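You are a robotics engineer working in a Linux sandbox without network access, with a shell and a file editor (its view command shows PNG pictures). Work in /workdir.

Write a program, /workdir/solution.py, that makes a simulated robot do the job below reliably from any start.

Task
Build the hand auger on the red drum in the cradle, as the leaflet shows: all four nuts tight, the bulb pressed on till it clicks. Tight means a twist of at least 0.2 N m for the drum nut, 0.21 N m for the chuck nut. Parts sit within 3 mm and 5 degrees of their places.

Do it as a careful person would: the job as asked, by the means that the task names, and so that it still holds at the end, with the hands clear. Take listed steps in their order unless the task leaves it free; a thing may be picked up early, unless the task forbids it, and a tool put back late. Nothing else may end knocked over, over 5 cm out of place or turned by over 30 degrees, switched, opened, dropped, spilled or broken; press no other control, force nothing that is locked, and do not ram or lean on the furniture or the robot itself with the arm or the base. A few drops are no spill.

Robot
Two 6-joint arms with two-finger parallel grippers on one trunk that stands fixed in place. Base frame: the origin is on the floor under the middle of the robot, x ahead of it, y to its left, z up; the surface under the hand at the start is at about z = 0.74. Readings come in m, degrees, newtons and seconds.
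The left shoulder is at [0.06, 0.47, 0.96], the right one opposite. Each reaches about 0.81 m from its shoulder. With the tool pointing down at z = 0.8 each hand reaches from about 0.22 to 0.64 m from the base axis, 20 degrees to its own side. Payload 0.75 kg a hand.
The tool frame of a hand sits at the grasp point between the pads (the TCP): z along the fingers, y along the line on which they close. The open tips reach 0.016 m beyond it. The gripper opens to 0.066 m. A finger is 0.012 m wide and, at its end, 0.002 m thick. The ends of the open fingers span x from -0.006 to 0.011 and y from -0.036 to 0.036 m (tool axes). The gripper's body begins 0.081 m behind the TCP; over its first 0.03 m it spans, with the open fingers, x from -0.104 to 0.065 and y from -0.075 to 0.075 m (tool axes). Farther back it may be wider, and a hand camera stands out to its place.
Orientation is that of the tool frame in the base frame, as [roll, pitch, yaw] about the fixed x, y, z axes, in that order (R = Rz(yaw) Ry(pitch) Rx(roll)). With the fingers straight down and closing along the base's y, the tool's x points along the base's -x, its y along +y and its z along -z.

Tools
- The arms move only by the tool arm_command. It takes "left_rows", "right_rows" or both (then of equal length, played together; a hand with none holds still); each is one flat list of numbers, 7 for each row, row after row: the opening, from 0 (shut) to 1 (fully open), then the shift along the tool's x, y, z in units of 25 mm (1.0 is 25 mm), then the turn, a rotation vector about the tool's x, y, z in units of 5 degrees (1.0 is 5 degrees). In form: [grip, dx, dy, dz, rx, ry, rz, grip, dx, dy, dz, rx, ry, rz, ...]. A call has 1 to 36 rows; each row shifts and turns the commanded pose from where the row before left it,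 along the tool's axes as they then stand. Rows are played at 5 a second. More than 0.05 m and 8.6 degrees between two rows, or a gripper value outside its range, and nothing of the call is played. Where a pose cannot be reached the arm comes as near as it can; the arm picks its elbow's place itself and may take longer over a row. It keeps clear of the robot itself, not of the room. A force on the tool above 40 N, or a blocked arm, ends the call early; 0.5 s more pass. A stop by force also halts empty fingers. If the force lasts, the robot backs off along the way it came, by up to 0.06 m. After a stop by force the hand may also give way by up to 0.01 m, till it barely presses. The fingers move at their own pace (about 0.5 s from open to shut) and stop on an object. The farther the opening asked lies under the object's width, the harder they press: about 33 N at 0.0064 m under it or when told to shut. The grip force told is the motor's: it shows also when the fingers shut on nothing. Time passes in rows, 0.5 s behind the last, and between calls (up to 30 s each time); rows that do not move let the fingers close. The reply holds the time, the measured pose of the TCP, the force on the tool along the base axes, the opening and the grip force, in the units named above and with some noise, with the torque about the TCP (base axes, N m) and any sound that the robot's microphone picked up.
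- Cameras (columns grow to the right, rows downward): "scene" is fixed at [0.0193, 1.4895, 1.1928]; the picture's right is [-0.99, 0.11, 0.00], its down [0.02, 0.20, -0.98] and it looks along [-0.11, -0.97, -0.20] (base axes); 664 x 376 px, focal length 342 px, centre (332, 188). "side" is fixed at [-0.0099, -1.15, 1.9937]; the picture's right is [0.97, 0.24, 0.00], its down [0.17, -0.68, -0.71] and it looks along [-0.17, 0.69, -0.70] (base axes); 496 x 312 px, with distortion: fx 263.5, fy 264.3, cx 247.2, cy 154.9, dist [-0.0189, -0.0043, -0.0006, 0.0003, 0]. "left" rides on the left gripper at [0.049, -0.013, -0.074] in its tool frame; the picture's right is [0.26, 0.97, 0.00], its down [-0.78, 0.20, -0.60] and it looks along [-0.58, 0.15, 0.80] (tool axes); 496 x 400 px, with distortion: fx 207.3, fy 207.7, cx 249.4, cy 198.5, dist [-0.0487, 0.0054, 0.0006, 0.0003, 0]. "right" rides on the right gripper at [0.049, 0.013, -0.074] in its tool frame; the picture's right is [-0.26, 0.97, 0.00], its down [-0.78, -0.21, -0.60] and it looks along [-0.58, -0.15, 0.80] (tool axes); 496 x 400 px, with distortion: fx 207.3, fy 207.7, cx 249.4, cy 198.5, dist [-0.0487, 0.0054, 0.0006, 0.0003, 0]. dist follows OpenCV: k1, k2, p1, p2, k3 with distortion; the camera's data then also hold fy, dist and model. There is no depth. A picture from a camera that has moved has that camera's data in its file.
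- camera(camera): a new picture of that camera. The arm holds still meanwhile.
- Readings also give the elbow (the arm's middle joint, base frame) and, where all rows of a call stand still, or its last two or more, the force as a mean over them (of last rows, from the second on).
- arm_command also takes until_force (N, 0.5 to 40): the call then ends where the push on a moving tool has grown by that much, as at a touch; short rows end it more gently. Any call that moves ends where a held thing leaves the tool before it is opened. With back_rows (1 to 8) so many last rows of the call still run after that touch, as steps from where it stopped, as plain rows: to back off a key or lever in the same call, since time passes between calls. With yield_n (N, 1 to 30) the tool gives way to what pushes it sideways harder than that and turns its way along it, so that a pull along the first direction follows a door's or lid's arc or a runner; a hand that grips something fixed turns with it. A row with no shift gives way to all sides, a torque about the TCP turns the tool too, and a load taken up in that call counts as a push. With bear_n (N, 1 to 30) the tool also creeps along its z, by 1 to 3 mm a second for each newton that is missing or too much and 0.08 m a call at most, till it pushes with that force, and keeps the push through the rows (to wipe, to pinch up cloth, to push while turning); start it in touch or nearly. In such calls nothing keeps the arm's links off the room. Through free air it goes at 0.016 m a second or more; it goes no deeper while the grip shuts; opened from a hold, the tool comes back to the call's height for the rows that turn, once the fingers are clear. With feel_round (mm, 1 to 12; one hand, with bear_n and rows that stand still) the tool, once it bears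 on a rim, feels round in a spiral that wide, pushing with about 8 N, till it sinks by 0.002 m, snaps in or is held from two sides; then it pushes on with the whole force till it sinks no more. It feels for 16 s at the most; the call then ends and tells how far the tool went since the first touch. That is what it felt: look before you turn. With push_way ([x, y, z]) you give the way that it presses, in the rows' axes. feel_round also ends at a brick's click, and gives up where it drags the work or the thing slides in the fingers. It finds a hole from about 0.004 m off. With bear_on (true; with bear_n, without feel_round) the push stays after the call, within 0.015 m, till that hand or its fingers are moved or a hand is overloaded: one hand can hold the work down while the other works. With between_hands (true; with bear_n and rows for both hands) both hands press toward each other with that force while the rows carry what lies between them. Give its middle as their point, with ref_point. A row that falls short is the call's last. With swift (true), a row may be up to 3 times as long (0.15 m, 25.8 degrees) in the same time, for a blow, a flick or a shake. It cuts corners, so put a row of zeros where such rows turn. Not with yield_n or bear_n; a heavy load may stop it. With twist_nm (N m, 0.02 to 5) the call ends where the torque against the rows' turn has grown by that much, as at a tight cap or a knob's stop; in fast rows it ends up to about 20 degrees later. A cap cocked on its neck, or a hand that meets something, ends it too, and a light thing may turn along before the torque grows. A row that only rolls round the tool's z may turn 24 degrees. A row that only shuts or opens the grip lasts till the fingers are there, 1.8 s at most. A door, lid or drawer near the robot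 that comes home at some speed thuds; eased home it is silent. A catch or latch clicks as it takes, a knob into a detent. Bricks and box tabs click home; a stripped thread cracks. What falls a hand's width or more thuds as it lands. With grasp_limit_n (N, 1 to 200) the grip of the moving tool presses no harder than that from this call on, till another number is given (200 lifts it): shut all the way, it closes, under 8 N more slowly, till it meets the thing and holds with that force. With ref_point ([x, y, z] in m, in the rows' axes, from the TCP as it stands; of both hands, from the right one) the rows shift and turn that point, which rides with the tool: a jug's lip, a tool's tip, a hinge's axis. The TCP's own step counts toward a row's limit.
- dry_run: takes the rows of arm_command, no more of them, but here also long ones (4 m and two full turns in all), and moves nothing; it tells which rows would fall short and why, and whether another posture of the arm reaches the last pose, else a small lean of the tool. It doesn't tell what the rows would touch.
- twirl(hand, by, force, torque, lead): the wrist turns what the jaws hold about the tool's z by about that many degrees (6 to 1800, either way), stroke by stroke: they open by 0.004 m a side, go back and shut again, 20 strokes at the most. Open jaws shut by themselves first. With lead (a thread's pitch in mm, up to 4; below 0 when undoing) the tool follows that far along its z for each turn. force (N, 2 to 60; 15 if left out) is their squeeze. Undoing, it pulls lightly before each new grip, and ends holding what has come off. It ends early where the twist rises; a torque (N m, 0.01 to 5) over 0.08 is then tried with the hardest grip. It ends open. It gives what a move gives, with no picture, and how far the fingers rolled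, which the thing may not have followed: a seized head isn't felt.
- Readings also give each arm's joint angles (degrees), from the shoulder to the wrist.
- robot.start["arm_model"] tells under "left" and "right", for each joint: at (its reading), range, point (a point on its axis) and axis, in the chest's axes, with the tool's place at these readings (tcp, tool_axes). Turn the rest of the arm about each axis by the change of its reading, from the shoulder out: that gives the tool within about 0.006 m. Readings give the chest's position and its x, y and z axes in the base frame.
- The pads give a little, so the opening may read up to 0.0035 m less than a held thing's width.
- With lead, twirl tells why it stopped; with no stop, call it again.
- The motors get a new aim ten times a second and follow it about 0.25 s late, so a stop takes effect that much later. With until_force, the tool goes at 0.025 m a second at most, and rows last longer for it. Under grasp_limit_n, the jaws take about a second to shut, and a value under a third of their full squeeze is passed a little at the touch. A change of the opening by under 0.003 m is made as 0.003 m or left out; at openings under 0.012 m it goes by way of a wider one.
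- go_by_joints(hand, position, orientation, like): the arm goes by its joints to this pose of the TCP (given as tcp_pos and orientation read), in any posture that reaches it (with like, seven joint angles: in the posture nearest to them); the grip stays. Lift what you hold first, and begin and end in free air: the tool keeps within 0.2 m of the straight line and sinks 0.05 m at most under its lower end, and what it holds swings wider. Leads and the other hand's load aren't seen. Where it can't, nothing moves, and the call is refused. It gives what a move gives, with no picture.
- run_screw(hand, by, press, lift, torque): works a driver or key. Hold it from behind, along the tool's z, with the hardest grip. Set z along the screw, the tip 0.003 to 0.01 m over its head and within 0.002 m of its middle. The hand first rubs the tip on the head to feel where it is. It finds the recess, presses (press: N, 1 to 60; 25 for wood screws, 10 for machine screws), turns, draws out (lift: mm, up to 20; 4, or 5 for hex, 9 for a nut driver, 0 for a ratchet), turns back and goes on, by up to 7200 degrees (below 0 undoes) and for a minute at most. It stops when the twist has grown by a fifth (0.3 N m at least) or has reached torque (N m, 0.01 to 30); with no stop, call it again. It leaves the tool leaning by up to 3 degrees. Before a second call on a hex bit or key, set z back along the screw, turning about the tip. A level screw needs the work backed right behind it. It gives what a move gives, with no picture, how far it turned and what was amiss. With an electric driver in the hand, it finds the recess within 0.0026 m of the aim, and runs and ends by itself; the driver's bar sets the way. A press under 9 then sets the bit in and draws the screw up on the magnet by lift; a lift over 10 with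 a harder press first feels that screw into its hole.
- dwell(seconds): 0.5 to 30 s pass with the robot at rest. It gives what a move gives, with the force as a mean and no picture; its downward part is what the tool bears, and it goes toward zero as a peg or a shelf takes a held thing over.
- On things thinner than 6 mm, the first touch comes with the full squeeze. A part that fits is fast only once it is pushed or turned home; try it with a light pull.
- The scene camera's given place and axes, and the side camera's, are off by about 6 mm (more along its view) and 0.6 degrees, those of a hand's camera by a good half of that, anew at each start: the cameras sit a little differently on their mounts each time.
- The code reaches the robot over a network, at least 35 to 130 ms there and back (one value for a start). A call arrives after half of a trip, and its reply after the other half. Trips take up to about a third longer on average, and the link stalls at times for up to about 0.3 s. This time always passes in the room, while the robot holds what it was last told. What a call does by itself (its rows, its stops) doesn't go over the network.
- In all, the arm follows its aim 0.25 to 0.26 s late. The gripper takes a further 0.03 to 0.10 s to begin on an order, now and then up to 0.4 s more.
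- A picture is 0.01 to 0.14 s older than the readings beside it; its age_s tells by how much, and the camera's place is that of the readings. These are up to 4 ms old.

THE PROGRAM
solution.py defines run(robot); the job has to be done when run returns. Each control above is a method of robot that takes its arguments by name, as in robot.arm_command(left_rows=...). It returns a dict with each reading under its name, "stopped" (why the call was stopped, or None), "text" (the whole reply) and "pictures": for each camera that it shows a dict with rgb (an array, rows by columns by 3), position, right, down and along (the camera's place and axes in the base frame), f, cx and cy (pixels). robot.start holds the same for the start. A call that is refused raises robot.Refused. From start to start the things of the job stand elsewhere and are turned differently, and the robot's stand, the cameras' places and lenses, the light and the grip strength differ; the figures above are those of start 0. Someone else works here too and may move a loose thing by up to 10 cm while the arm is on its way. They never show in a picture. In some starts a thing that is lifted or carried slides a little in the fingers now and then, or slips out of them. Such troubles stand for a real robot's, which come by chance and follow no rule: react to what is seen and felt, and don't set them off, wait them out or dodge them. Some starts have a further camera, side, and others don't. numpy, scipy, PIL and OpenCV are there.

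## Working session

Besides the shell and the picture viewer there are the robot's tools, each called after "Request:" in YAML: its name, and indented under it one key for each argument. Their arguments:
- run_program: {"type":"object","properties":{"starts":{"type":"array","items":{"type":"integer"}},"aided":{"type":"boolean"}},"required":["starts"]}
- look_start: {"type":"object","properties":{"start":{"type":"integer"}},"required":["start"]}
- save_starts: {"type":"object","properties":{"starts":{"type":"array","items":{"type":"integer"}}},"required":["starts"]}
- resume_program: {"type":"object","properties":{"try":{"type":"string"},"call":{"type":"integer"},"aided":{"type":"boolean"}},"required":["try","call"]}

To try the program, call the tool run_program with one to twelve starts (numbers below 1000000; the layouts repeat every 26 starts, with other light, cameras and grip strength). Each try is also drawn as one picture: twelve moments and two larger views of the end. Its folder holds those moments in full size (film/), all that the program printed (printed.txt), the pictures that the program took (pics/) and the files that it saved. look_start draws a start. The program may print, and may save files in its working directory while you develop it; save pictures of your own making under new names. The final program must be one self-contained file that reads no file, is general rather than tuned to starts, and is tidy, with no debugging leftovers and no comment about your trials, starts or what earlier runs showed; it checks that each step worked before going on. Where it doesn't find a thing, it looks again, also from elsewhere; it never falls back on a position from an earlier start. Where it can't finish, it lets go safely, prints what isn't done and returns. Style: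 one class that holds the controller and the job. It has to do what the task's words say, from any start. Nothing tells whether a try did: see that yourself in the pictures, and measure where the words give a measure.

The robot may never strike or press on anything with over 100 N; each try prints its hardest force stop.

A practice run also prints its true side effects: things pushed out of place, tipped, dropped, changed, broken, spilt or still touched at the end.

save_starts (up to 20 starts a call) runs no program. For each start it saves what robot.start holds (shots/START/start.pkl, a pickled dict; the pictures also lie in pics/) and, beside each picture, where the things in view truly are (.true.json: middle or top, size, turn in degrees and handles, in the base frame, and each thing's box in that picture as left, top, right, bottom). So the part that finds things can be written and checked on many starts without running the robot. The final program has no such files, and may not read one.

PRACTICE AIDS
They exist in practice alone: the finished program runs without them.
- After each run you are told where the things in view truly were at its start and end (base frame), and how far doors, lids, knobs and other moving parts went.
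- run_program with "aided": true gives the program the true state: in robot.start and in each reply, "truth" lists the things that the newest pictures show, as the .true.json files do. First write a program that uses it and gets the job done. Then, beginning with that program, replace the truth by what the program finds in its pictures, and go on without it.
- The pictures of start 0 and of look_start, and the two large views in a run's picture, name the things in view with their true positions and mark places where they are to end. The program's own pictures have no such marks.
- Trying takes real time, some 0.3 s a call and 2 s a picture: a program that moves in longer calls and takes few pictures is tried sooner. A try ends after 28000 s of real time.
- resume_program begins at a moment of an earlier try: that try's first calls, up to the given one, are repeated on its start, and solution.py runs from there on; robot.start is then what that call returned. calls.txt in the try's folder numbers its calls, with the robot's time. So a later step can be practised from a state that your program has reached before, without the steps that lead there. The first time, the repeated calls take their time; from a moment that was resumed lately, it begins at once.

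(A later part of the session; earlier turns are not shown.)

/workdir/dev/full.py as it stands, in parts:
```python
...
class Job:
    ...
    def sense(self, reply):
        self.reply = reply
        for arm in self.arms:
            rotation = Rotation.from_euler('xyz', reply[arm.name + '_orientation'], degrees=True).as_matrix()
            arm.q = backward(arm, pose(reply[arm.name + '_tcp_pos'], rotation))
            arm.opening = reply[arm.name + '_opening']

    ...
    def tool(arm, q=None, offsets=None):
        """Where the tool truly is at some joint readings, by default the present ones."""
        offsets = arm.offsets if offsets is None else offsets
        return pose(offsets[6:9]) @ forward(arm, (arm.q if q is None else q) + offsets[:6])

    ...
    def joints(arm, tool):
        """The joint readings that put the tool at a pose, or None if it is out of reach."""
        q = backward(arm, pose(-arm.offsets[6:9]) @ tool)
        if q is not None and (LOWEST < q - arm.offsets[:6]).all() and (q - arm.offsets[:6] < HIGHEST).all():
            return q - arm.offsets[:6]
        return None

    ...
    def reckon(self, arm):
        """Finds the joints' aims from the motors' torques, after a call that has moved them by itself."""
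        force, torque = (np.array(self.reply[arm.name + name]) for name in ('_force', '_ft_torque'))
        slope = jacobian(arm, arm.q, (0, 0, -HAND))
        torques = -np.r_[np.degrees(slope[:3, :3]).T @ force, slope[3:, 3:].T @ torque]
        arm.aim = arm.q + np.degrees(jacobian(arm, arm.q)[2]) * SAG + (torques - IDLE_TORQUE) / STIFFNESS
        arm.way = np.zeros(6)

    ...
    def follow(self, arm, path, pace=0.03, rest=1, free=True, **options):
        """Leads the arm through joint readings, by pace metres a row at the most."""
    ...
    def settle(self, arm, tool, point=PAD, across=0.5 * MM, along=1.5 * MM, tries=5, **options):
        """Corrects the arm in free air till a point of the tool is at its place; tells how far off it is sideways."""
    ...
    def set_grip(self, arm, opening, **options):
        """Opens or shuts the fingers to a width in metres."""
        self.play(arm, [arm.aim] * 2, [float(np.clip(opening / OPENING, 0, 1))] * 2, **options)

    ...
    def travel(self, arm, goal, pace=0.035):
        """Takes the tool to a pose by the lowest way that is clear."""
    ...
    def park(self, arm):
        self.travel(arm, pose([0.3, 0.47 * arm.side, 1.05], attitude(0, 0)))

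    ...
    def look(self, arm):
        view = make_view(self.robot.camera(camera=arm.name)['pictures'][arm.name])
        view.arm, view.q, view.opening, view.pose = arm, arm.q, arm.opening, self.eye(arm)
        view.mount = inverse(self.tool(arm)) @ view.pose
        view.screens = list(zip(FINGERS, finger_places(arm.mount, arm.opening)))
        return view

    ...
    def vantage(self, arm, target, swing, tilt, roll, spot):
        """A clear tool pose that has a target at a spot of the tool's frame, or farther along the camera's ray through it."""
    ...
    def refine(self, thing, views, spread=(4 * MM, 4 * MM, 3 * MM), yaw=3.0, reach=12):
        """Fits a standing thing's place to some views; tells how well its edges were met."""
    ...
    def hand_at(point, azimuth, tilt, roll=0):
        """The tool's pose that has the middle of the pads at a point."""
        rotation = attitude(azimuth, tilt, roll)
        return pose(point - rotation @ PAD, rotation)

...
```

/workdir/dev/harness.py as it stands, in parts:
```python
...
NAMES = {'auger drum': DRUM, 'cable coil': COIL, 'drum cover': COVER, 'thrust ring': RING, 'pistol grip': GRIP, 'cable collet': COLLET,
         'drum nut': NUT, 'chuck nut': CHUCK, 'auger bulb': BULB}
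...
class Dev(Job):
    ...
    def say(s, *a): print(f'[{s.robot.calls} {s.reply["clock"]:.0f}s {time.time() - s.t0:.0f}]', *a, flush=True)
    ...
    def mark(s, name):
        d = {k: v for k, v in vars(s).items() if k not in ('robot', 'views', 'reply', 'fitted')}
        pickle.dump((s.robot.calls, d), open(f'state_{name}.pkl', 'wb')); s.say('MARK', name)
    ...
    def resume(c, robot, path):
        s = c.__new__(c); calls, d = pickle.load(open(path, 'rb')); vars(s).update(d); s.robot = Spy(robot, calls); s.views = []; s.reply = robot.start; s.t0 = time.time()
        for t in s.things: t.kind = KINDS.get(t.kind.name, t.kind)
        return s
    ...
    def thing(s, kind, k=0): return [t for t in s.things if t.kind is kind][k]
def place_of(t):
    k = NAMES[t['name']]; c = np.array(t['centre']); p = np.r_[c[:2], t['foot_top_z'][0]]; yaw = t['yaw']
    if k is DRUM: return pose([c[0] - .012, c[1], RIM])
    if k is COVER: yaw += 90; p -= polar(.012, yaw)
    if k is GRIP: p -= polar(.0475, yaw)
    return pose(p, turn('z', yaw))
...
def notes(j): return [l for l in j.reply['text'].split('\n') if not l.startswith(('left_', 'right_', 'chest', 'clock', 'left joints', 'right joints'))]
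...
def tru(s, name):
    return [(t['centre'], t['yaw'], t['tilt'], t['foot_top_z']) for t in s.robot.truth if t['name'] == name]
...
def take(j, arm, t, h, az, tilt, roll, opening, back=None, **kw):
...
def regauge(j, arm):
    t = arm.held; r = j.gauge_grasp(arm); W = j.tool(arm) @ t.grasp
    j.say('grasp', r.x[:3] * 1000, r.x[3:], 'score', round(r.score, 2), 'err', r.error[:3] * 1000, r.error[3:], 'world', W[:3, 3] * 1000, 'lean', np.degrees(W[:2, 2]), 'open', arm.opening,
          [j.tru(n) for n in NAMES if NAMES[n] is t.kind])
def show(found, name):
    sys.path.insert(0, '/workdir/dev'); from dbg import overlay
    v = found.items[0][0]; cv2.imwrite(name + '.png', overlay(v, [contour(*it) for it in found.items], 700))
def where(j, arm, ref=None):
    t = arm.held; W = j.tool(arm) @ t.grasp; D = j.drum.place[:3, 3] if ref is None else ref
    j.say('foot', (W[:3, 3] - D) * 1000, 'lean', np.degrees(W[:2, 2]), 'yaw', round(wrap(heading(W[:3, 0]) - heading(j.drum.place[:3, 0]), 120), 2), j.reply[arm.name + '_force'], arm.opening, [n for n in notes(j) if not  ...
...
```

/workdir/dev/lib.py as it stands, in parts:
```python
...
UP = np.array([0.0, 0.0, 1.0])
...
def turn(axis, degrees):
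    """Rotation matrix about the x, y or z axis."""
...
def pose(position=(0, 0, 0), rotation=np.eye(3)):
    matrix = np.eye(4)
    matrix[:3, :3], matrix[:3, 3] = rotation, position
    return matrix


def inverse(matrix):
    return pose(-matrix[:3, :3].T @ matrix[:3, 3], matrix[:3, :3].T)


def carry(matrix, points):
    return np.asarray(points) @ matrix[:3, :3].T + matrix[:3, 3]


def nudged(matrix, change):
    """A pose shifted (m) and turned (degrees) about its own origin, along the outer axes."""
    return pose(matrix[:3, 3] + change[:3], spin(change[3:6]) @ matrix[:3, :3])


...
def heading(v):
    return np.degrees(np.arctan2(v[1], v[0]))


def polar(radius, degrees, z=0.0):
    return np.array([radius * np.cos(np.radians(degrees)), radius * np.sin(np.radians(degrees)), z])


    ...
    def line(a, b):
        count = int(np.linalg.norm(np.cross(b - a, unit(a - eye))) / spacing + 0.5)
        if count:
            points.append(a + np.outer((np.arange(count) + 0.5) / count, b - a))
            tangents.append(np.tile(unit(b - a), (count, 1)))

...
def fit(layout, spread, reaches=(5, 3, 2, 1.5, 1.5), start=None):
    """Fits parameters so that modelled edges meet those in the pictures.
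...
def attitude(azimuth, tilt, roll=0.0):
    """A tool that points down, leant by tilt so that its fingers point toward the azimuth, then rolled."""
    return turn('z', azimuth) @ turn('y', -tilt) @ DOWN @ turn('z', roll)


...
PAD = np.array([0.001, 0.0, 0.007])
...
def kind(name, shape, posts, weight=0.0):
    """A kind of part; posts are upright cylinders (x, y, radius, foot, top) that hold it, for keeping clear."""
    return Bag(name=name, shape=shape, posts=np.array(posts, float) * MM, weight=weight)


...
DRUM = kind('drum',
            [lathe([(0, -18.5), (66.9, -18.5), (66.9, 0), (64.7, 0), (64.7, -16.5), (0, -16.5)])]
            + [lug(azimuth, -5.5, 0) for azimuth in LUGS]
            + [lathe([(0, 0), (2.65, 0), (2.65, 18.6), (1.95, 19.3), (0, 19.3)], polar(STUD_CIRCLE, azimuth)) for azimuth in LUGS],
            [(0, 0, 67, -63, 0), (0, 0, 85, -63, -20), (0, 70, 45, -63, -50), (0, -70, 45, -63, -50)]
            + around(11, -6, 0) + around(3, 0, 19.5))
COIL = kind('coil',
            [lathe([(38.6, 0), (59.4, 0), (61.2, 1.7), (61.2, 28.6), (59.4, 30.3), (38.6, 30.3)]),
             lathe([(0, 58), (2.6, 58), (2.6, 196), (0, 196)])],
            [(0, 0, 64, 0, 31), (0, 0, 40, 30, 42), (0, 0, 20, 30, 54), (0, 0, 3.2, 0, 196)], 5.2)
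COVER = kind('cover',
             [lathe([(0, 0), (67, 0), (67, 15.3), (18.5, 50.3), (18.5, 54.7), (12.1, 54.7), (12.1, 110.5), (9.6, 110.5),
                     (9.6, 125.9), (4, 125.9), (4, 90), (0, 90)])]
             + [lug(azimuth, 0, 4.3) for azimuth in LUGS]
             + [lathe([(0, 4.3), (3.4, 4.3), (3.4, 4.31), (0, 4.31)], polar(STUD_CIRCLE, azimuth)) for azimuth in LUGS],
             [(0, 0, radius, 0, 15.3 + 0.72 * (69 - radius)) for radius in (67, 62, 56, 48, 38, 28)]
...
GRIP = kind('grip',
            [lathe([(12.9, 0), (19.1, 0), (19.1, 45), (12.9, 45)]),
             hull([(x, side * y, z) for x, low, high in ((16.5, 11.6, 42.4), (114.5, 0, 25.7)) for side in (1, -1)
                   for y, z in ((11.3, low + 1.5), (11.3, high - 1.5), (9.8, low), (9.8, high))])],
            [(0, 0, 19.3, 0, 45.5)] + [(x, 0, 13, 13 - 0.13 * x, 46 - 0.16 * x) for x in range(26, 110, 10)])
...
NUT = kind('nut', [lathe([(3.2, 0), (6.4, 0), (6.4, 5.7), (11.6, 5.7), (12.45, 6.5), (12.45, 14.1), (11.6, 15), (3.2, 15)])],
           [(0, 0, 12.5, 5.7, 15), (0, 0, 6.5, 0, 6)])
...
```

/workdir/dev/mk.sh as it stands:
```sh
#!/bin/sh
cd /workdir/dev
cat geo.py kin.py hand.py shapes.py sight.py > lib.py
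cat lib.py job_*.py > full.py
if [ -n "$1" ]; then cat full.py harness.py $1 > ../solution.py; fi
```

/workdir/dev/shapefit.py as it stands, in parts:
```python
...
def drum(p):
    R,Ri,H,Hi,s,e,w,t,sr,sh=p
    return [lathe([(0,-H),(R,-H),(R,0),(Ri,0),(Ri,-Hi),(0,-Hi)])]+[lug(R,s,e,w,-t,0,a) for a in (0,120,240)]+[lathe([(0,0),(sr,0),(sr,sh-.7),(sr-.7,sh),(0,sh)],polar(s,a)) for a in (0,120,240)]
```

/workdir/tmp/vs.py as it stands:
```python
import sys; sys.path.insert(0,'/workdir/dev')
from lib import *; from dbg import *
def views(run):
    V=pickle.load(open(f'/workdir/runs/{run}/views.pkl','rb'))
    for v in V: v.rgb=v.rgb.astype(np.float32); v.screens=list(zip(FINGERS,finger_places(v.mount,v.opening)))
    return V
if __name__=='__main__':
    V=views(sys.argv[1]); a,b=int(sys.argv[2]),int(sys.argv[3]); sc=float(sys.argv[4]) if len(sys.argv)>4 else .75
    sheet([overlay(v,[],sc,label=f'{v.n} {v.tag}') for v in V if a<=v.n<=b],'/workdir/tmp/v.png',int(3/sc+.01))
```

View /workdir/start0/pics/000_right.png

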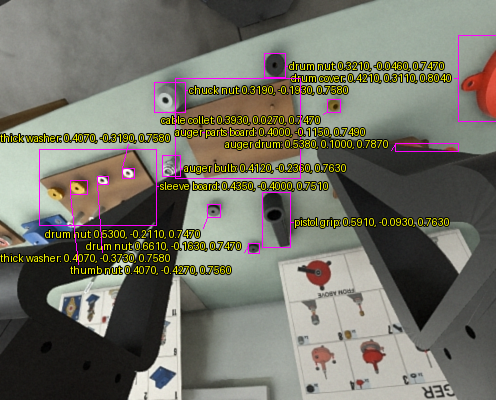

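View /workdir/runs/026_start0/film.png

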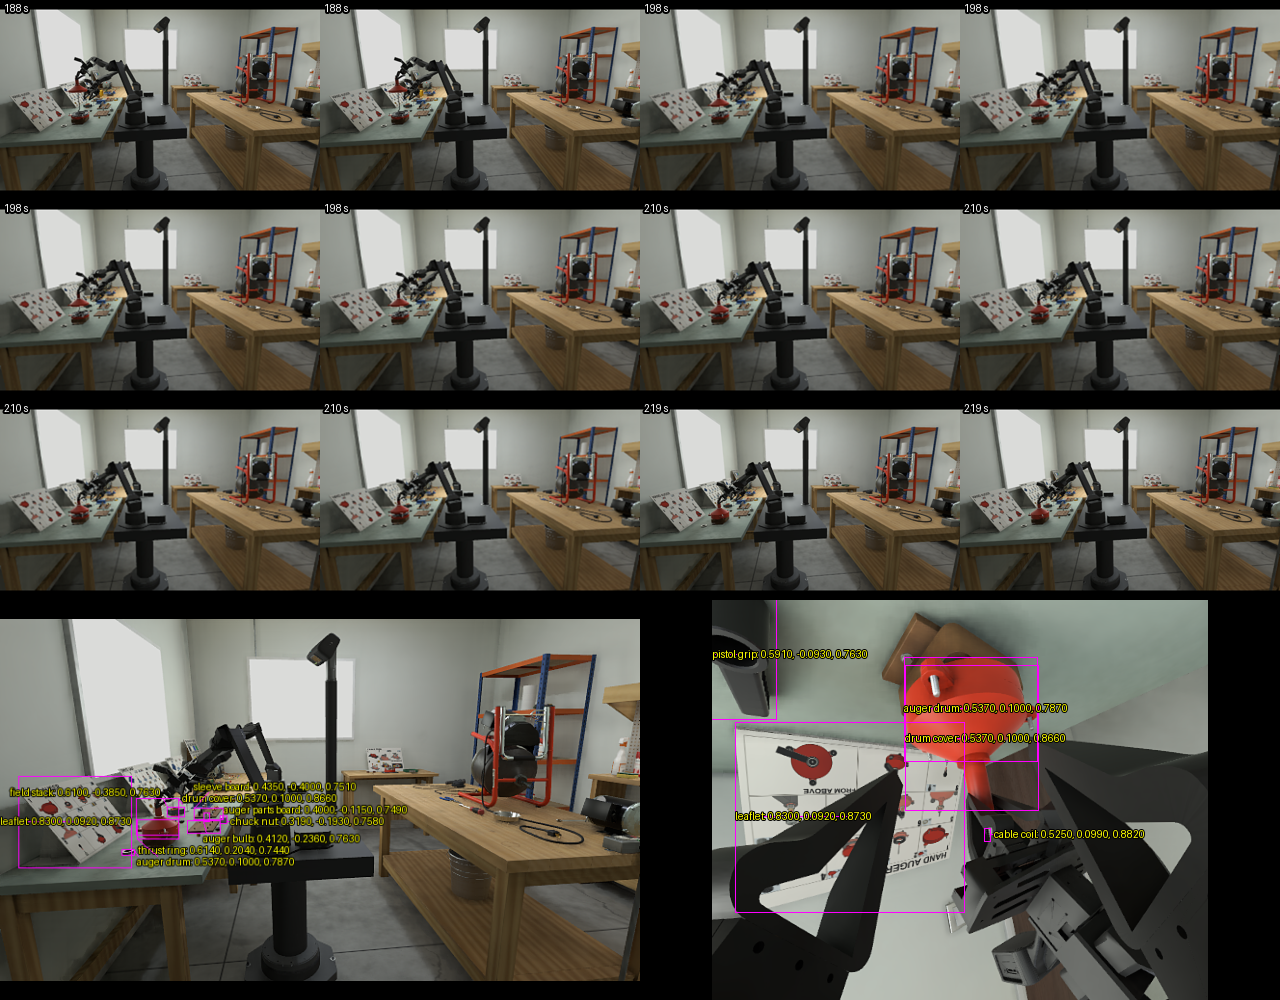

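```bash
cd /workdir; cat > dev/e8.py <<'EOF'
def begin(robot):
    return Dev.resume(robot,'/workdir/runs/026_start0/state_c0.pkl')
def main(j):
    L,R=j.arms; D=j.drum.place[:3,3]; j.sense(j.robot.start); j.reckon(L); j.reckon(R)
    j.set_grip(L,.045); L.held=None; j.thing(COVER).place=j.drum.place.copy(); j.thing(COIL).place=pose(D-UP*.019)
    j.line(L,j.tool(L)@pose([0,0,-.05]),.012); j.park(R)
    t=[t for t in j.things if t.kind is NUT and t.place[0,3]<.4][0]; tilt=32; h=.0145
    V=[]
    for s,ti in ((0,25),(25,35)):
        T=j.vantage(L,t.place[:3,3],s,ti,0,np.array([-.015,0,.09])); j.travel(L,T); V.append(j.look(L))
        r=j.refine(t,V,(.006,.006,.002),.001); j.say(t.place[:3,3],r.scores,j.tru('drum nut'))
    take(j,L,t,h,heading(t.place[:3,3]-L.shoulder),tilt,0,.04,back=UP*.03)
    j.mark('nut_held')
    S=carry(j.drum.place,polar(.082,120,.0193)); az=0
    def goal(az,z): 
        return pose(S+UP*z,turn('z',az+heading((attitude(0,tilt)@t.grasp[:3,:3])[:,0])))@inverse(t.grasp)
    j.travel(L,goal(az,.025),.025); regauge(j,L); foot=t.grasp[:3,3]
    j.line(L,goal(az,.006),.008); j.say('settled',j.settle(L,goal(az,.004),foot,across=.0004)); j.look(L); where(j,L,S)
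    j.mark('nut_above')
EOF
dev/mk.sh e8.py
```

```text
(no output)
```

Request:
resume_program:
  try: "026_start0"
  call: 136
  aided: true

```text
start 0: the program ran to its end; ended at 259 s after 25 calls; force stops 0; side effects: none; picture: runs/028_start0/film.png
truly, at the start (base frame, m): cable coil middle [0.625, 0.358, 0.838], turned -96.0 degrees; drum cover middle [0.421, 0.311, 0.804], turned -60.0 degrees; thrust ring middle [0.614, 0.204, 0.744], turned 58.0 degrees; pistol grip middle [0.591, -0.093, 0.763], turned 2.0 degrees; cable collet middle [0.393, 0.027, 0.747], turned 149.0 degrees; drum nut middle [0.321, -0.046, 0.747], turned -125.0 degrees; drum nut middle [0.661, -0.163, 0.747], turned 102.0 degrees; drum nut middle [0.53, -0.211, 0.747], turned -40.0 degrees; chuck nut middle [0.319, -0.193, 0.758], turned 10.0 degrees; auger bulb middle [0.412, -0.236, 0.763], turned 11.0 degrees; auger parts board middle [0.4, -0.115, 0.749], turned -90.0 degrees; auger drum middle [0.538, 0.1, 0.787], turned -90.0 degrees; thick washer middle [0.407, -0.319, 0.758], turned -90.0 degrees; thick washer middle [0.407, -0.373, 0.758], turned -90.0 degrees; sleeve board middle [0.435, -0.4, 0.751], turned -90.0 degrees; thumb nut middle [0.407, -0.427, 0.756], turned -90.0 degrees
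truly, at the end (base frame, m): cable coil middle [0.525, 0.099, 0.882], turned -133.0 degrees; drum cover middle [0.537, 0.1, 0.866], turned -90.0 degrees; thrust ring middle [0.614, 0.204, 0.744], turned 58.0 degrees; pistol grip middle [0.591, -0.093, 0.763], turned 2.0 degrees; drum nut middle [0.311, -0.078, 0.747], turned -123.0 degrees; drum nut middle [0.661, -0.163, 0.747], turned 102.0 degrees; drum nut middle [0.53, -0.211, 0.747], turned -40.0 degrees; chuck nut middle [0.319, -0.193, 0.758], turned 10.0 degrees; auger bulb middle [0.412, -0.236, 0.763], turned 11.0 degrees; auger drum middle [0.537, 0.1, 0.787], turned -90.0 degrees; thumb nut middle [0.407, -0.481, 0.756], turned -90.0 degrees; thumb nut middle [0.407, -0.427, 0.756], turned -90.0 degrees; auger parts board middle [0.4, -0.115, 0.749], turned -90.0 degrees; thick washer middle [0.407, -0.373, 0.758], turned -90.0 degrees; long sleeve middle [0.467, -0.481, 0.766], turned -90.0 degrees; long sleeve middle [0.467, -0.427, 0.766], turned -90.0 degrees
```

```bash
cd /workdir; cat runs/028_start0/out.txt; python3 tmp/vs.py 028_start0 0 999
```

```text
[141 230s 18] [ 0.32 -0.05  0.74] [np.float64(0.9026213858211248)] [([0.321, -0.046, 0.747], -125.0, 0, [0.74, 0.755]), ([0.53, -0.211, 0.747], -40.0, 0, [0.74, 0.755])]
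[143 236s 26] [ 0.32 -0.05  0.74] [np.float64(0.8865732125349061), np.float64(0.9324252637656958)] [([0.321, -0.046, 0.747], -125.0, 0, [0.74, 0.755]), ([0.661, -0.163, 0.747], 102.0, 0, [0.74, 0.755]), ([0.53, -0.211, 0.747], -40.0, 0, [0.74, 0.755])]
[146 242s 32] pre nut [ 1.92 -0.21  3.37] 0.22 [0.99 1.17 1.2 ]
[149 245s 37] at [-1.23 -3.17 -1.41] [0.18 0.31] [0.46 0.74 0.47]
[152 248s 43] off [ 0.78 -0.82  0.58]
[154 250s 44] shut 0.0 25.9
[156 252s 47] grasp [ 0.03  0.06 -0.05] [-0.01 -0.01  0.01] score 0.16 err [0.6  0.37 1.32] [0.5  0.96 0.5 ] world [324.78 -46.38 771.7 ] lean [ 0.05 -0.52] open 0.0 [[([0.311, -0.078, 0.747], -123.0, 0, [0.74, 0.755]), ([0.53, -0.211, 0.747], -40.0, 0, [0.74, 0.755])]]
[156 252s 47] MARK nut_held
[158 257s 51] grasp [0.78 0.15 0.  ] [-0.    0.03  0.  ] score 0.31 err [0.47 0.38 1.27] [0.5  0.91 0.5 ] world [483.42 173.04 847.03] lean [-0.    0.38] open 0.0 [[([0.661, -0.163, 0.747], 102.0, 0, [0.74, 0.755]), ([0.53, -0.211, 0.747], -40.0, 0, [0.74, 0.755])]]
[160 259s 55] settled 0.00016704984922555452
[161 259s 56] foot [0.03 0.16 4.61] lean [0.16 0.09] yaw 57.45 [-0.2, -0.5, 3.7] 0.0 []
[161 259s 56] MARK nut_above
[161 259s 56] end
```

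View /workdir/tmp/v.png

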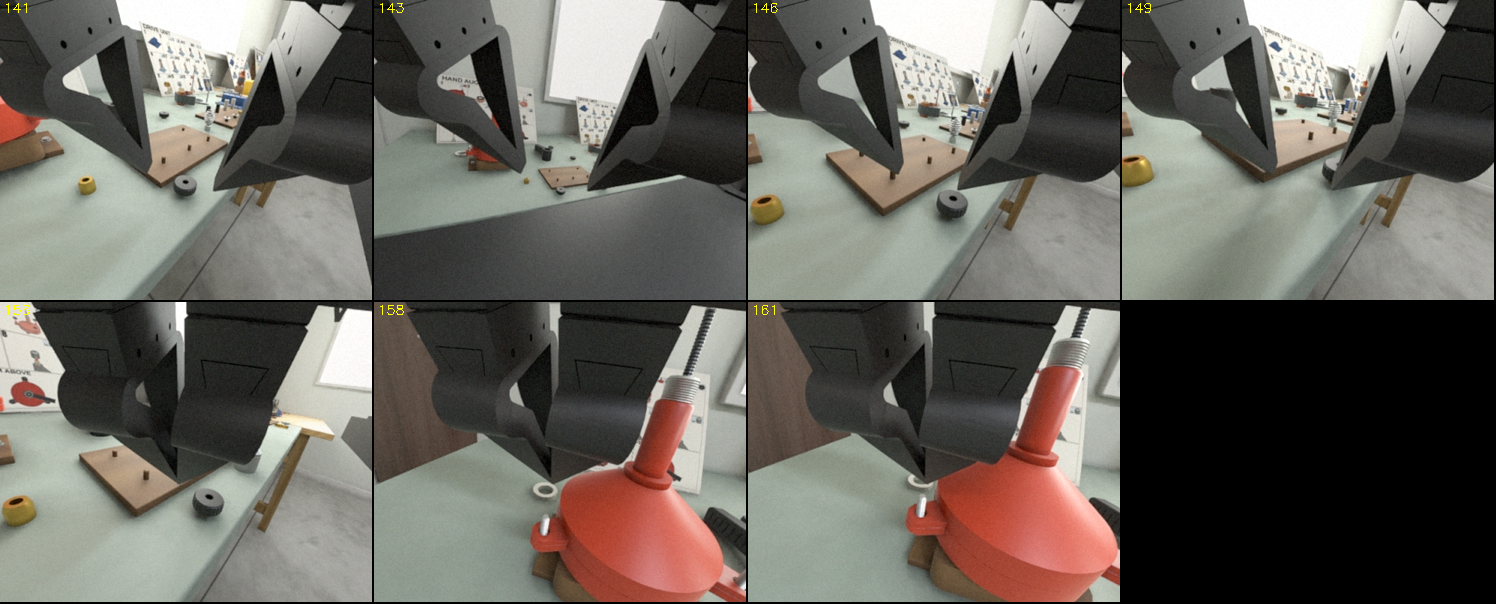

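```bash
cd /workdir; cat >> dev/harness.py <<'EOF'
def refind(j, t):
    c = [place_of(x) for x in j.robot.truth if NAMES.get(x['name']) is t.kind]
    t.place = min(c, key=lambda p: np.linalg.norm(p[:3, 3] - t.place[:3, 3]))
def spot(j, arm, t, views=((0, 25), (-20, 30))):
    V = []
    for s, ti in views:
        T = j.vantage(arm, t.place[:3, 3], s, ti, 0, np.array([-.015, 0, .08])); j.travel(arm, T); V.append(j.look(arm)); refind(j, t)
        r = j.refine(t, V, (.006, .006, .002), 3 if t.kind in (COVER, GRIP) else .001); j.say(t.place[:3, 3] * 1000, np.round(r.scores, 2))
def nearest(j, name, at):
    c = j.tru(name); return min(c, key=lambda x: np.linalg.norm(np.array(x[0]) - at)) if c else None
EOF
cat > dev/e8.py <<'EOF'
def begin(robot):
    return Dev.resume(robot,'/workdir/runs/028_start0/state_nut_held.pkl')
def main(j):
    L,R=j.arms; D=j.drum.place[:3,3]; j.sense(j.robot.start); j.reckon(L); j.reckon(R)
    t=L.held; L.held=None; j.set_grip(L,.066); t.place[:3,3]=.311,-.078,.74; tilt=32; h=.0145
    spot(j,L,t,((0,25),))
    take(j,L,t,h,heading(t.place[:3,3]-L.shoulder),tilt,0,.04,back=UP*.03)
    j.mark('nut_held')
    S=carry(j.drum.place,polar(.082,120,.0193)); az=0
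    def goal(az,z): 
        return pose(S+UP*z,turn('z',az+heading((attitude(0,tilt)@t.grasp[:3,:3])[:,0])))@inverse(t.grasp)
    j.travel(L,goal(az,.025),.025); regauge(j,L); foot=t.grasp[:3,3]
    j.line(L,goal(az,.006),.008); j.say('settled',j.settle(L,goal(az,.004),foot,across=.0004)); j.look(L); where(j,L,S)
    j.mark('nut_above')
EOF
dev/mk.sh e8.py
```

```text
(no output)
```

Request:
resume_program:
  try: "028_start0"
  call: 156
  aided: true

```text
start 0: the program ran to its end; ended at 278 s after 25 calls; force stops 0; side effects: ha nut0 is still touched; picture: runs/029_start0/film.png
truly, at the start (base frame, m): cable coil middle [0.625, 0.358, 0.838], turned -96.0 degrees; drum cover middle [0.421, 0.311, 0.804], turned -60.0 degrees; thrust ring middle [0.614, 0.204, 0.744], turned 58.0 degrees; pistol grip middle [0.591, -0.093, 0.763], turned 2.0 degrees; cable collet middle [0.393, 0.027, 0.747], turned 149.0 degrees; drum nut middle [0.321, -0.046, 0.747], turned -125.0 degrees; drum nut middle [0.661, -0.163, 0.747], turned 102.0 degrees; drum nut middle [0.53, -0.211, 0.747], turned -40.0 degrees; chuck nut middle [0.319, -0.193, 0.758], turned 10.0 degrees; auger bulb middle [0.412, -0.236, 0.763], turned 11.0 degrees; auger parts board middle [0.4, -0.115, 0.749], turned -90.0 degrees; auger drum middle [0.538, 0.1, 0.787], turned -90.0 degrees; thick washer middle [0.407, -0.319, 0.758], turned -90.0 degrees; thick washer middle [0.407, -0.373, 0.758], turned -90.0 degrees; sleeve board middle [0.435, -0.4, 0.751], turned -90.0 degrees; thumb nut middle [0.407, -0.427, 0.756], turned -90.0 degrees
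truly, at the end (base frame, m): drum cover middle [0.537, 0.1, 0.866], turned -90.0 degrees; thrust ring middle [0.614, 0.204, 0.744], turned 58.0 degrees; pistol grip middle [0.591, -0.093, 0.763], turned 2.0 degrees; drum nut middle [0.483, 0.17, 0.833], turned -58.0 degrees; drum nut middle [0.661, -0.163, 0.747], turned 102.0 degrees; drum nut middle [0.53, -0.211, 0.747], turned -40.0 degrees; chuck nut middle [0.319, -0.193, 0.758], turned 10.0 degrees; auger bulb middle [0.412, -0.236, 0.763], turned 11.0 degrees; auger drum middle [0.537, 0.1, 0.787], turned -90.0 degrees; thumb nut middle [0.407, -0.481, 0.756], turned -90.0 degrees; thumb nut middle [0.407, -0.427, 0.756], turned -90.0 degrees; auger parts board middle [0.4, -0.115, 0.749], turned -90.0 degrees; thick washer middle [0.407, -0.373, 0.758], turned -90.0 degrees; long sleeve middle [0.467, -0.481, 0.766], turned -90.0 degrees; long sleeve middle [0.467, -0.427, 0.766], turned -90.0 degrees; sleeve board middle [0.435, -0.4, 0.751], turned -90.0 degrees
```

```bash
cd /workdir; cat runs/029_start0/out.txt; python3 tmp/vs.py 029_start0 0 999
```

```text
[159 254s 4] [314.98 -77.27 740.55] [0.9]
[162 257s 8] pre nut [0.03 0.12 0.6 ] 0.8 [0.33 0.46 0.55]
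[165 260s 13] at [-0.01 -0.08 -0.13] [0.8 0.8] [0.19 0.25 0.22]
[168 263s 17] off [ 0.38 -0.81  0.46]
[170 265s 20] shut 0.0236 32.6
[172 266s 25] grasp [-0.18 -0.08  0.01] [ 0.02  0.12 -0.01] score 0.82 err [0.24 0.14 0.51] [0.45 0.57 0.48] world [314.94 -76.04 768.6 ] lean [ 0.23 -0.79] open 0.0236 [[([0.311, -0.077, 0.775], -123.0, 1, [0.767, 0.783]), ([0.53, -0.211, 0.747], -40.0, 0, [0.74, 0.755])]]
[172 266s 25] MARK nut_held
[174 272s 33] grasp [-0.02  0.01  0.2 ] [-0.05  0.05  0.03] score 0.79 err [0.27 0.16 0.58] [0.46 0.67 0.49] world [484.55 169.5  846.77] lean [-0.13  0.63] open 0.0236 [[([0.482, 0.167, 0.854], -59.0, 1, [0.846, 0.861]), ([0.661, -0.163, 0.747], 102.0, 0, [0.74, 0.755]), ([0.53, -0.211, 0.747], -40.0, 0, [0.74, 0.755])]]
[180 278s 44] settled 0.0005743026617200239
[181 278s 45] foot [ 0.38 -0.43  3.98] lean [-0.17  0.09] yaw -58.95 [5.3, -3.0, 1.7] 0.0236 []
[181 278s 45] MARK nut_above
[181 278s 45] end
```

View /workdir/tmp/v.png

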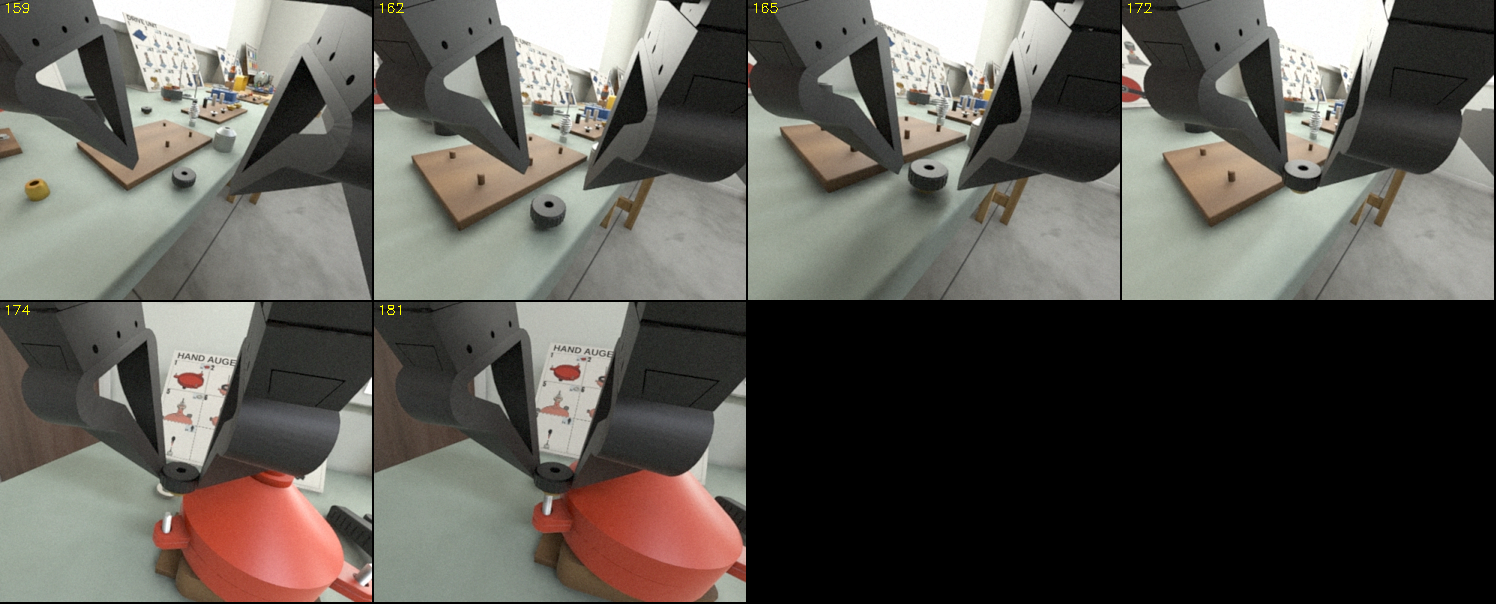

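```bash
cd /workdir; cat >> dev/harness.py <<'EOF'
CASE = kind('case', DRUM.shape + COVER.shape, [(0, 0, 67, -18, 15)])
def local(j, arm, ref, view=None, spread=(.002, .002, .002)):
    v = view or j.look(arm); c = Bag(kind=CASE, place=j.drum.place.copy())
    if arm.held: v.screens = v.screens + [(arm.held.kind.shape, inverse(v.mount) @ arm.held.grasp)]
    pivot = pose(ref)
    def moved(x): return nudged(pivot, x) @ inverse(pivot) @ c.place
    f = fit(lambda x: [(v, CASE.shape, inverse(v.pose) @ moved(x), v.screens)], [*spread, .4, .4, 1], (4, 3, 2, 1.5, 1.5))
    f.items = [(v, CASE.shape, inverse(v.pose) @ moved(f.x), v.screens)]
    j.say('local', f.x[:3] * 1000, f.x[3:], 'score', round(f.score, 2), 'err', f.error[:3] * 1000)
    return ref + f.x[:3], f
def azimuth_of(T): return heading(T[:3, 1]) - 90
def about(P, a): return pose(P) @ pose(rotation=turn('z', a)) @ pose(-P)
def status(j, arm, S, look=True):
    r = j.reply; n = [n for n in notes(j) if not n.startswith(('taken', 'stopped')) and n]
    if look: j.look(arm)
    T = j.tool(arm)
    j.say('az', round(azimuth_of(T), 1), 'pad', (carry(T, PAD) - S) * 1000, 'F', r[arm.name + '_force'], 'M', r[arm.name + '_ft_torque'], 'open', arm.opening, nearest(j, 'drum nut', S) if look else '', n)
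EOF
cat > dev/e8.py <<'EOF'
def begin(robot):
    return Dev.resume(robot,'/workdir/runs/029_start0/state_nut_above.pkl')
def main(j):
    L,R=j.arms; D=j.drum.place[:3,3]; j.sense(j.robot.start); t=L.held; tilt=32; foot=t.grasp[:3,3]
    S0=carry(j.drum.place,polar(.082,120,.0193)); j.say(D*1000,S0*1000)
    S,f=local(j,L,S0); show(f,'w0')
    def goal(az,z): 
        return pose(S+UP*z,turn('z',az+heading((attitude(0,tilt)@t.grasp[:3,:3])[:,0])))@inverse(t.grasp)
    j.say('settled',j.settle(L,goal(0,.003),foot,across=.0004)); where(j,L,S); status(j,L,S)
    for z in (-.001,-.005,-.009,-.013):
        j.follow(L,[j.joints(L,goal(0,z))],rest=2,free=False); where(j,L,S); status(j,L,S)
    j.mark('on')
    z=(j.tool(L)@t.grasp)[2,3]-S[2]-.004
    for az in range(-30,-121,-30):
        j.follow(L,[j.joints(L,goal(a,z)) for a in np.linspace(az+30,az,7)[1:]],rest=1,free=False); where(j,L,S); status(j,L,S)
    j.mark('turned')
EOF
dev/mk.sh e8.py
```

```text
(no output)
```

Request:
resume_program:
  try: "029_start0"
  call: 181
  aided: true

```text
start 0: the program ran to its end; ended at 300 s after 23 calls; force stops 0; side effects: ha nut0 is still touched; picture: runs/030_start0/film.png
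truly, at the start (base frame, m): cable coil middle [0.625, 0.358, 0.838], turned -96.0 degrees; drum cover middle [0.421, 0.311, 0.804], turned -60.0 degrees; thrust ring middle [0.614, 0.204, 0.744], turned 58.0 degrees; pistol grip middle [0.591, -0.093, 0.763], turned 2.0 degrees; cable collet middle [0.393, 0.027, 0.747], turned 149.0 degrees; drum nut middle [0.321, -0.046, 0.747], turned -125.0 degrees; drum nut middle [0.661, -0.163, 0.747], turned 102.0 degrees; drum nut middle [0.53, -0.211, 0.747], turned -40.0 degrees; chuck nut middle [0.319, -0.193, 0.758], turned 10.0 degrees; auger bulb middle [0.412, -0.236, 0.763], turned 11.0 degrees; auger parts board middle [0.4, -0.115, 0.749], turned -90.0 degrees; auger drum middle [0.538, 0.1, 0.787], turned -90.0 degrees; thick washer middle [0.407, -0.319, 0.758], turned -90.0 degrees; thick washer middle [0.407, -0.373, 0.758], turned -90.0 degrees; sleeve board middle [0.435, -0.4, 0.751], turned -90.0 degrees; thumb nut middle [0.407, -0.427, 0.756], turned -90.0 degrees
truly, at the end (base frame, m): drum cover middle [0.537, 0.099, 0.866], turned -90.0 degrees; thrust ring middle [0.614, 0.204, 0.744], turned 58.0 degrees; pistol grip middle [0.591, -0.093, 0.763], turned 2.0 degrees; cable collet middle [0.393, 0.027, 0.747], turned 149.0 degrees; drum nut middle [0.483, 0.172, 0.82], turned -178.0 degrees; drum nut middle [0.53, -0.211, 0.747], turned -40.0 degrees; chuck nut middle [0.319, -0.193, 0.758], turned 10.0 degrees; auger bulb middle [0.412, -0.236, 0.763], turned 11.0 degrees; auger drum middle [0.537, 0.1, 0.787], turned -90.0 degrees; thumb nut middle [0.407, -0.481, 0.756], turned -90.0 degrees; thumb nut middle [0.407, -0.427, 0.756], turned -90.0 degrees; auger parts board middle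 [0.4, -0.115, 0.749], turned -90.0 degrees; thick washer middle [0.407, -0.373, 0.758], turned -90.0 degrees; long sleeve middle [0.467, -0.481, 0.766], turned -90.0 degrees; long sleeve middle [0.467, -0.427, 0.766], turned -90.0 degrees; sleeve board middle [0.435, -0.4, 0.751], turned -90.0 degrees
```

```bash
cd /workdir; cat runs/030_start0/out.txt; python3 tmp/vs.py 030_start0 0 999; cp tmp/v.png tmp/v1.png
```

```text
[181 278s 0] [526.38 102.23 803.25] [484.84 172.93 822.55]
[182 278s 1] local [-1.23  1.29  0.7 ] [-0.45  0.05  0.82] score 0.72 err [0.45 0.19 0.44]
[187 283s 4] settled 0.00015343296147553472
[187 283s 4] foot [0.108 0.109 1.982] lean [ 0.037 -0.236] yaw -58.54 [3.7, -3.5, 1.5] 0.0236 []
[188 283s 5] az 0.2 pad [ 0.683  0.118 16.991] F [3.7, -3.5, 1.5] M [0.11, 0.12, 0.18] open 0.0236 ([0.482, 0.172, 0.832], -58.0, 0, [0.825, 0.84]) []
[189 285s 6] foot [-0.191  0.597 -1.203] lean [ 0.162 -0.16 ] yaw -59.12 [-2.4, 2.7, 2.2] 0.0236 []
[190 285s 6] az -0.3 pad [ 0.417  0.621 13.805] F [-2.4, 2.7, 2.2] M [-0.21, -0.21, -0.14] open 0.0236 ([0.481, 0.173, 0.829], -59.0, 0, [0.821, 0.837]) []
[191 286s 8] foot [ 0.435  0.79  -1.744] lean [-0.137 -0.331] yaw -59.02 [-3.5, 3.7, 6.6] 0.0236 []
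[192 286s 9] az -0.2 pad [ 0.965  0.77  13.267] F [-3.5, 3.7, 6.6] M [0.07, 0.0, 0.07] open 0.0236 ([0.482, 0.173, 0.828], -58.0, 1, [0.821, 0.836]) []
[193 287s 10] foot [ 0.647  0.07  -8.416] lean [-0.017 -0.146] yaw -59.26 [3.5, -3.1, 3.1] 0.0236 []
[194 287s 11] az -0.5 pad [1.209 0.096 6.594] F [3.5, -3.1, 3.1] M [0.19, 0.07, 0.06] open 0.0236 ([0.482, 0.172, 0.821], -59.0, 0, [0.814, 0.829]) []
[195 288s 12] foot [ 0.351 -0.627 -9.715] lean [-0.027  0.043] yaw -58.97 [-0.2, -0.7, 7.8] 0.0236 []
[196 288s 13] az -0.2 pad [ 0.91  -0.549  5.294] F [-0.2, -0.7, 7.8] M [0.14, 0.23, 0.11] open 0.0236 ([0.482, 0.172, 0.82], -58.0, 0, [0.813, 0.828]) []
[196 288s 13] MARK on
[197 292s 18] foot [ 0.495 -0.481 -9.869] lean [-0.259  0.042] yaw 31.58 [10.7, -10.0, -4.9] 0.0236 []
[198 292s 19] az -29.6 pad [ 0.952 -0.689  5.142] F [10.7, -10.0, -4.9] M [0.12, 0.09, 0.02] open 0.0236 ([0.482, 0.172, 0.82], -88.0, 0, [0.813, 0.828]) []
[199 296s 24] foot [ 0.357 -1.306 -9.8  ] lean [-0.028  0.068] yaw 0.78 [-13.3, 5.6, 6.4] 0.0236 []
[200 296s 25] az -60.4 pad [ 0.689 -1.745  5.21 ] F [-13.3, 5.6, 6.4] M [0.06, -0.36, 0.1] open 0.0236 ([0.482, 0.172, 0.82], -118.0, 0, [0.813, 0.828]) []
[201 298s 28] foot [ 0.894 -1.26  -9.645] lean [-0.163  0.106] yaw -28.9 [-12.6, 3.9, 3.9] 0.0235 []
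[202 298s 29] az -90.1 pad [ 0.919 -1.798  5.365] F [-12.6, 3.9, 3.9] M [-0.13, -0.26, 0.24] open 0.0235 ([0.483, 0.172, 0.82], -148.0, 0, [0.813, 0.828]) []
[203 300s 31] foot [ 1.621 -0.96  -9.565] lean [0.07  0.376] yaw -59.08 [-16.3, 7.6, 6.6] 0.0235 []
[204 300s 32] az -120.3 pad [ 1.414 -1.385  5.448] F [-16.3, 7.6, 6.6] M [-0.06, -0.32, 0.19] open 0.0235 ([0.483, 0.172, 0.82], -178.0, 0, [0.813, 0.828]) []
[204 300s 32] MARK turned
[204 300s 32] end
```

View /workdir/runs/030_start0/w0.png

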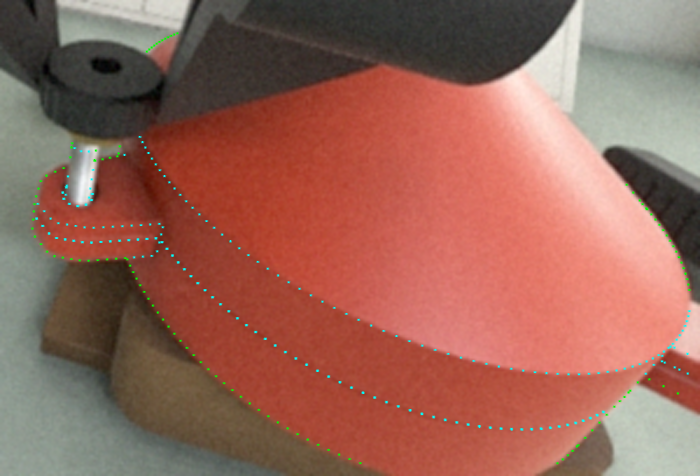

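```bash
cd /workdir; cat > dev/e9.py <<'EOF'
def begin(robot):
    return Dev.resume(robot,'/workdir/runs/030_start0/state_turned.pkl')
def main(j):
    L,R=j.arms; D=j.drum.place[:3,3]; j.sense(j.robot.start); t=L.held; tilt=32; L.held=None
    S=np.array([484.84-1.23+.5,172.93+1.29-.6,822.55+.7])/1000
    def H(az,z): return j.hand_at(S+UP*z,az,tilt)
    z=.0055
    def arc(a,b,z0,z1=None):
        n=int(abs(a-b)/5)+1
        return [j.joints(L,H(az,h)) for az,h in zip(np.linspace(a,b,n+1)[1:],np.linspace(z0,z0 if z1 is None else z1,n+1)[1:])]
    for az in range(-150,60,15): j.say(az,j.joints(L,H(az,z)))
    last=-120
    for k in range(16):
        j.set_grip(L,.033)
        j.follow(L,arc(last,10,z),rest=1); j.settle(L,H(10,z),PAD,across=.001,along=.001,tries=2); j.set_grip(L,0); j.set_grip(L,0); status(j,L,S)
        ok=j.follow(L,arc(10,-125,z-.002),rest=1,free=False,twist_nm=.3); last=azimuth_of(j.tool(L)); status(j,L,S)
        j.say('q6 torque',np.dot(j.reply['left_ft_torque'],j.tool(L)[:3,2]))
        n=nearest(j,'drum nut',S); z=max(n[3][0]-.813+.0055,.0025)
        j.mark(f's{k}')
        if n[3][0]<.8075 and not ok: break
EOF
dev/mk.sh e9.py
```

```text
(no output)
```

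Request:
resume_program:
  try: "030_start0"
  call: 204
  aided: true

```text
start 0: the program ran to its end; ended at 734 s after 170 calls; force stops 1, the hardest at 40 N; side effects: ha nut0 is still touched; picture: runs/031_start0/film.png
truly, at the start (base frame, m): cable coil middle [0.625, 0.358, 0.838], turned -96.0 degrees; drum cover middle [0.421, 0.311, 0.804], turned -60.0 degrees; thrust ring middle [0.614, 0.204, 0.744], turned 58.0 degrees; pistol grip middle [0.591, -0.093, 0.763], turned 2.0 degrees; cable collet middle [0.393, 0.027, 0.747], turned 149.0 degrees; drum nut middle [0.321, -0.046, 0.747], turned -125.0 degrees; drum nut middle [0.661, -0.163, 0.747], turned 102.0 degrees; drum nut middle [0.53, -0.211, 0.747], turned -40.0 degrees; chuck nut middle [0.319, -0.193, 0.758], turned 10.0 degrees; auger bulb middle [0.412, -0.236, 0.763], turned 11.0 degrees; auger parts board middle [0.4, -0.115, 0.749], turned -90.0 degrees; auger drum middle [0.538, 0.1, 0.787], turned -90.0 degrees; thick washer middle [0.407, -0.319, 0.758], turned -90.0 degrees; thick washer middle [0.407, -0.373, 0.758], turned -90.0 degrees; sleeve board middle [0.435, -0.4, 0.751], turned -90.0 degrees; thumb nut middle [0.407, -0.427, 0.756], turned -90.0 degrees
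truly, at the end (base frame, m): drum cover middle [0.537, 0.098, 0.866], turned -92.0 degrees; thrust ring middle [0.614, 0.204, 0.744], turned 58.0 degrees; pistol grip middle [0.591, -0.093, 0.763], turned 2.0 degrees; cable collet middle [0.393, 0.027, 0.747], turned 149.0 degrees; drum nut middle [0.486, 0.173, 0.814], turned -86.0 degrees; drum nut middle [0.53, -0.211, 0.747], turned -40.0 degrees; chuck nut middle [0.319, -0.193, 0.758], turned 10.0 degrees; auger bulb middle [0.412, -0.236, 0.763], turned 11.0 degrees; auger drum middle [0.538, 0.099, 0.787], turned -92.0 degrees; thumb nut middle [0.407, -0.481, 0.756], turned -90.0 degrees; thumb nut middle [0.407, -0.427, 0.756], turned -90.0 degrees; auger parts board middle [0.4, -0.115, 0.749], turned -90.0 degrees; thick washer middle [0.407, -0.373, 0.758], turned -90.0 degrees; long sleeve middle [0.467, -0.481, 0.766], turned -90.0 degrees; long sleeve middle [0.467, -0.427, 0.766], turned -90.0 degrees; sleeve board middle [0.435, -0.4, 0.751], turned -90.0 degrees
```

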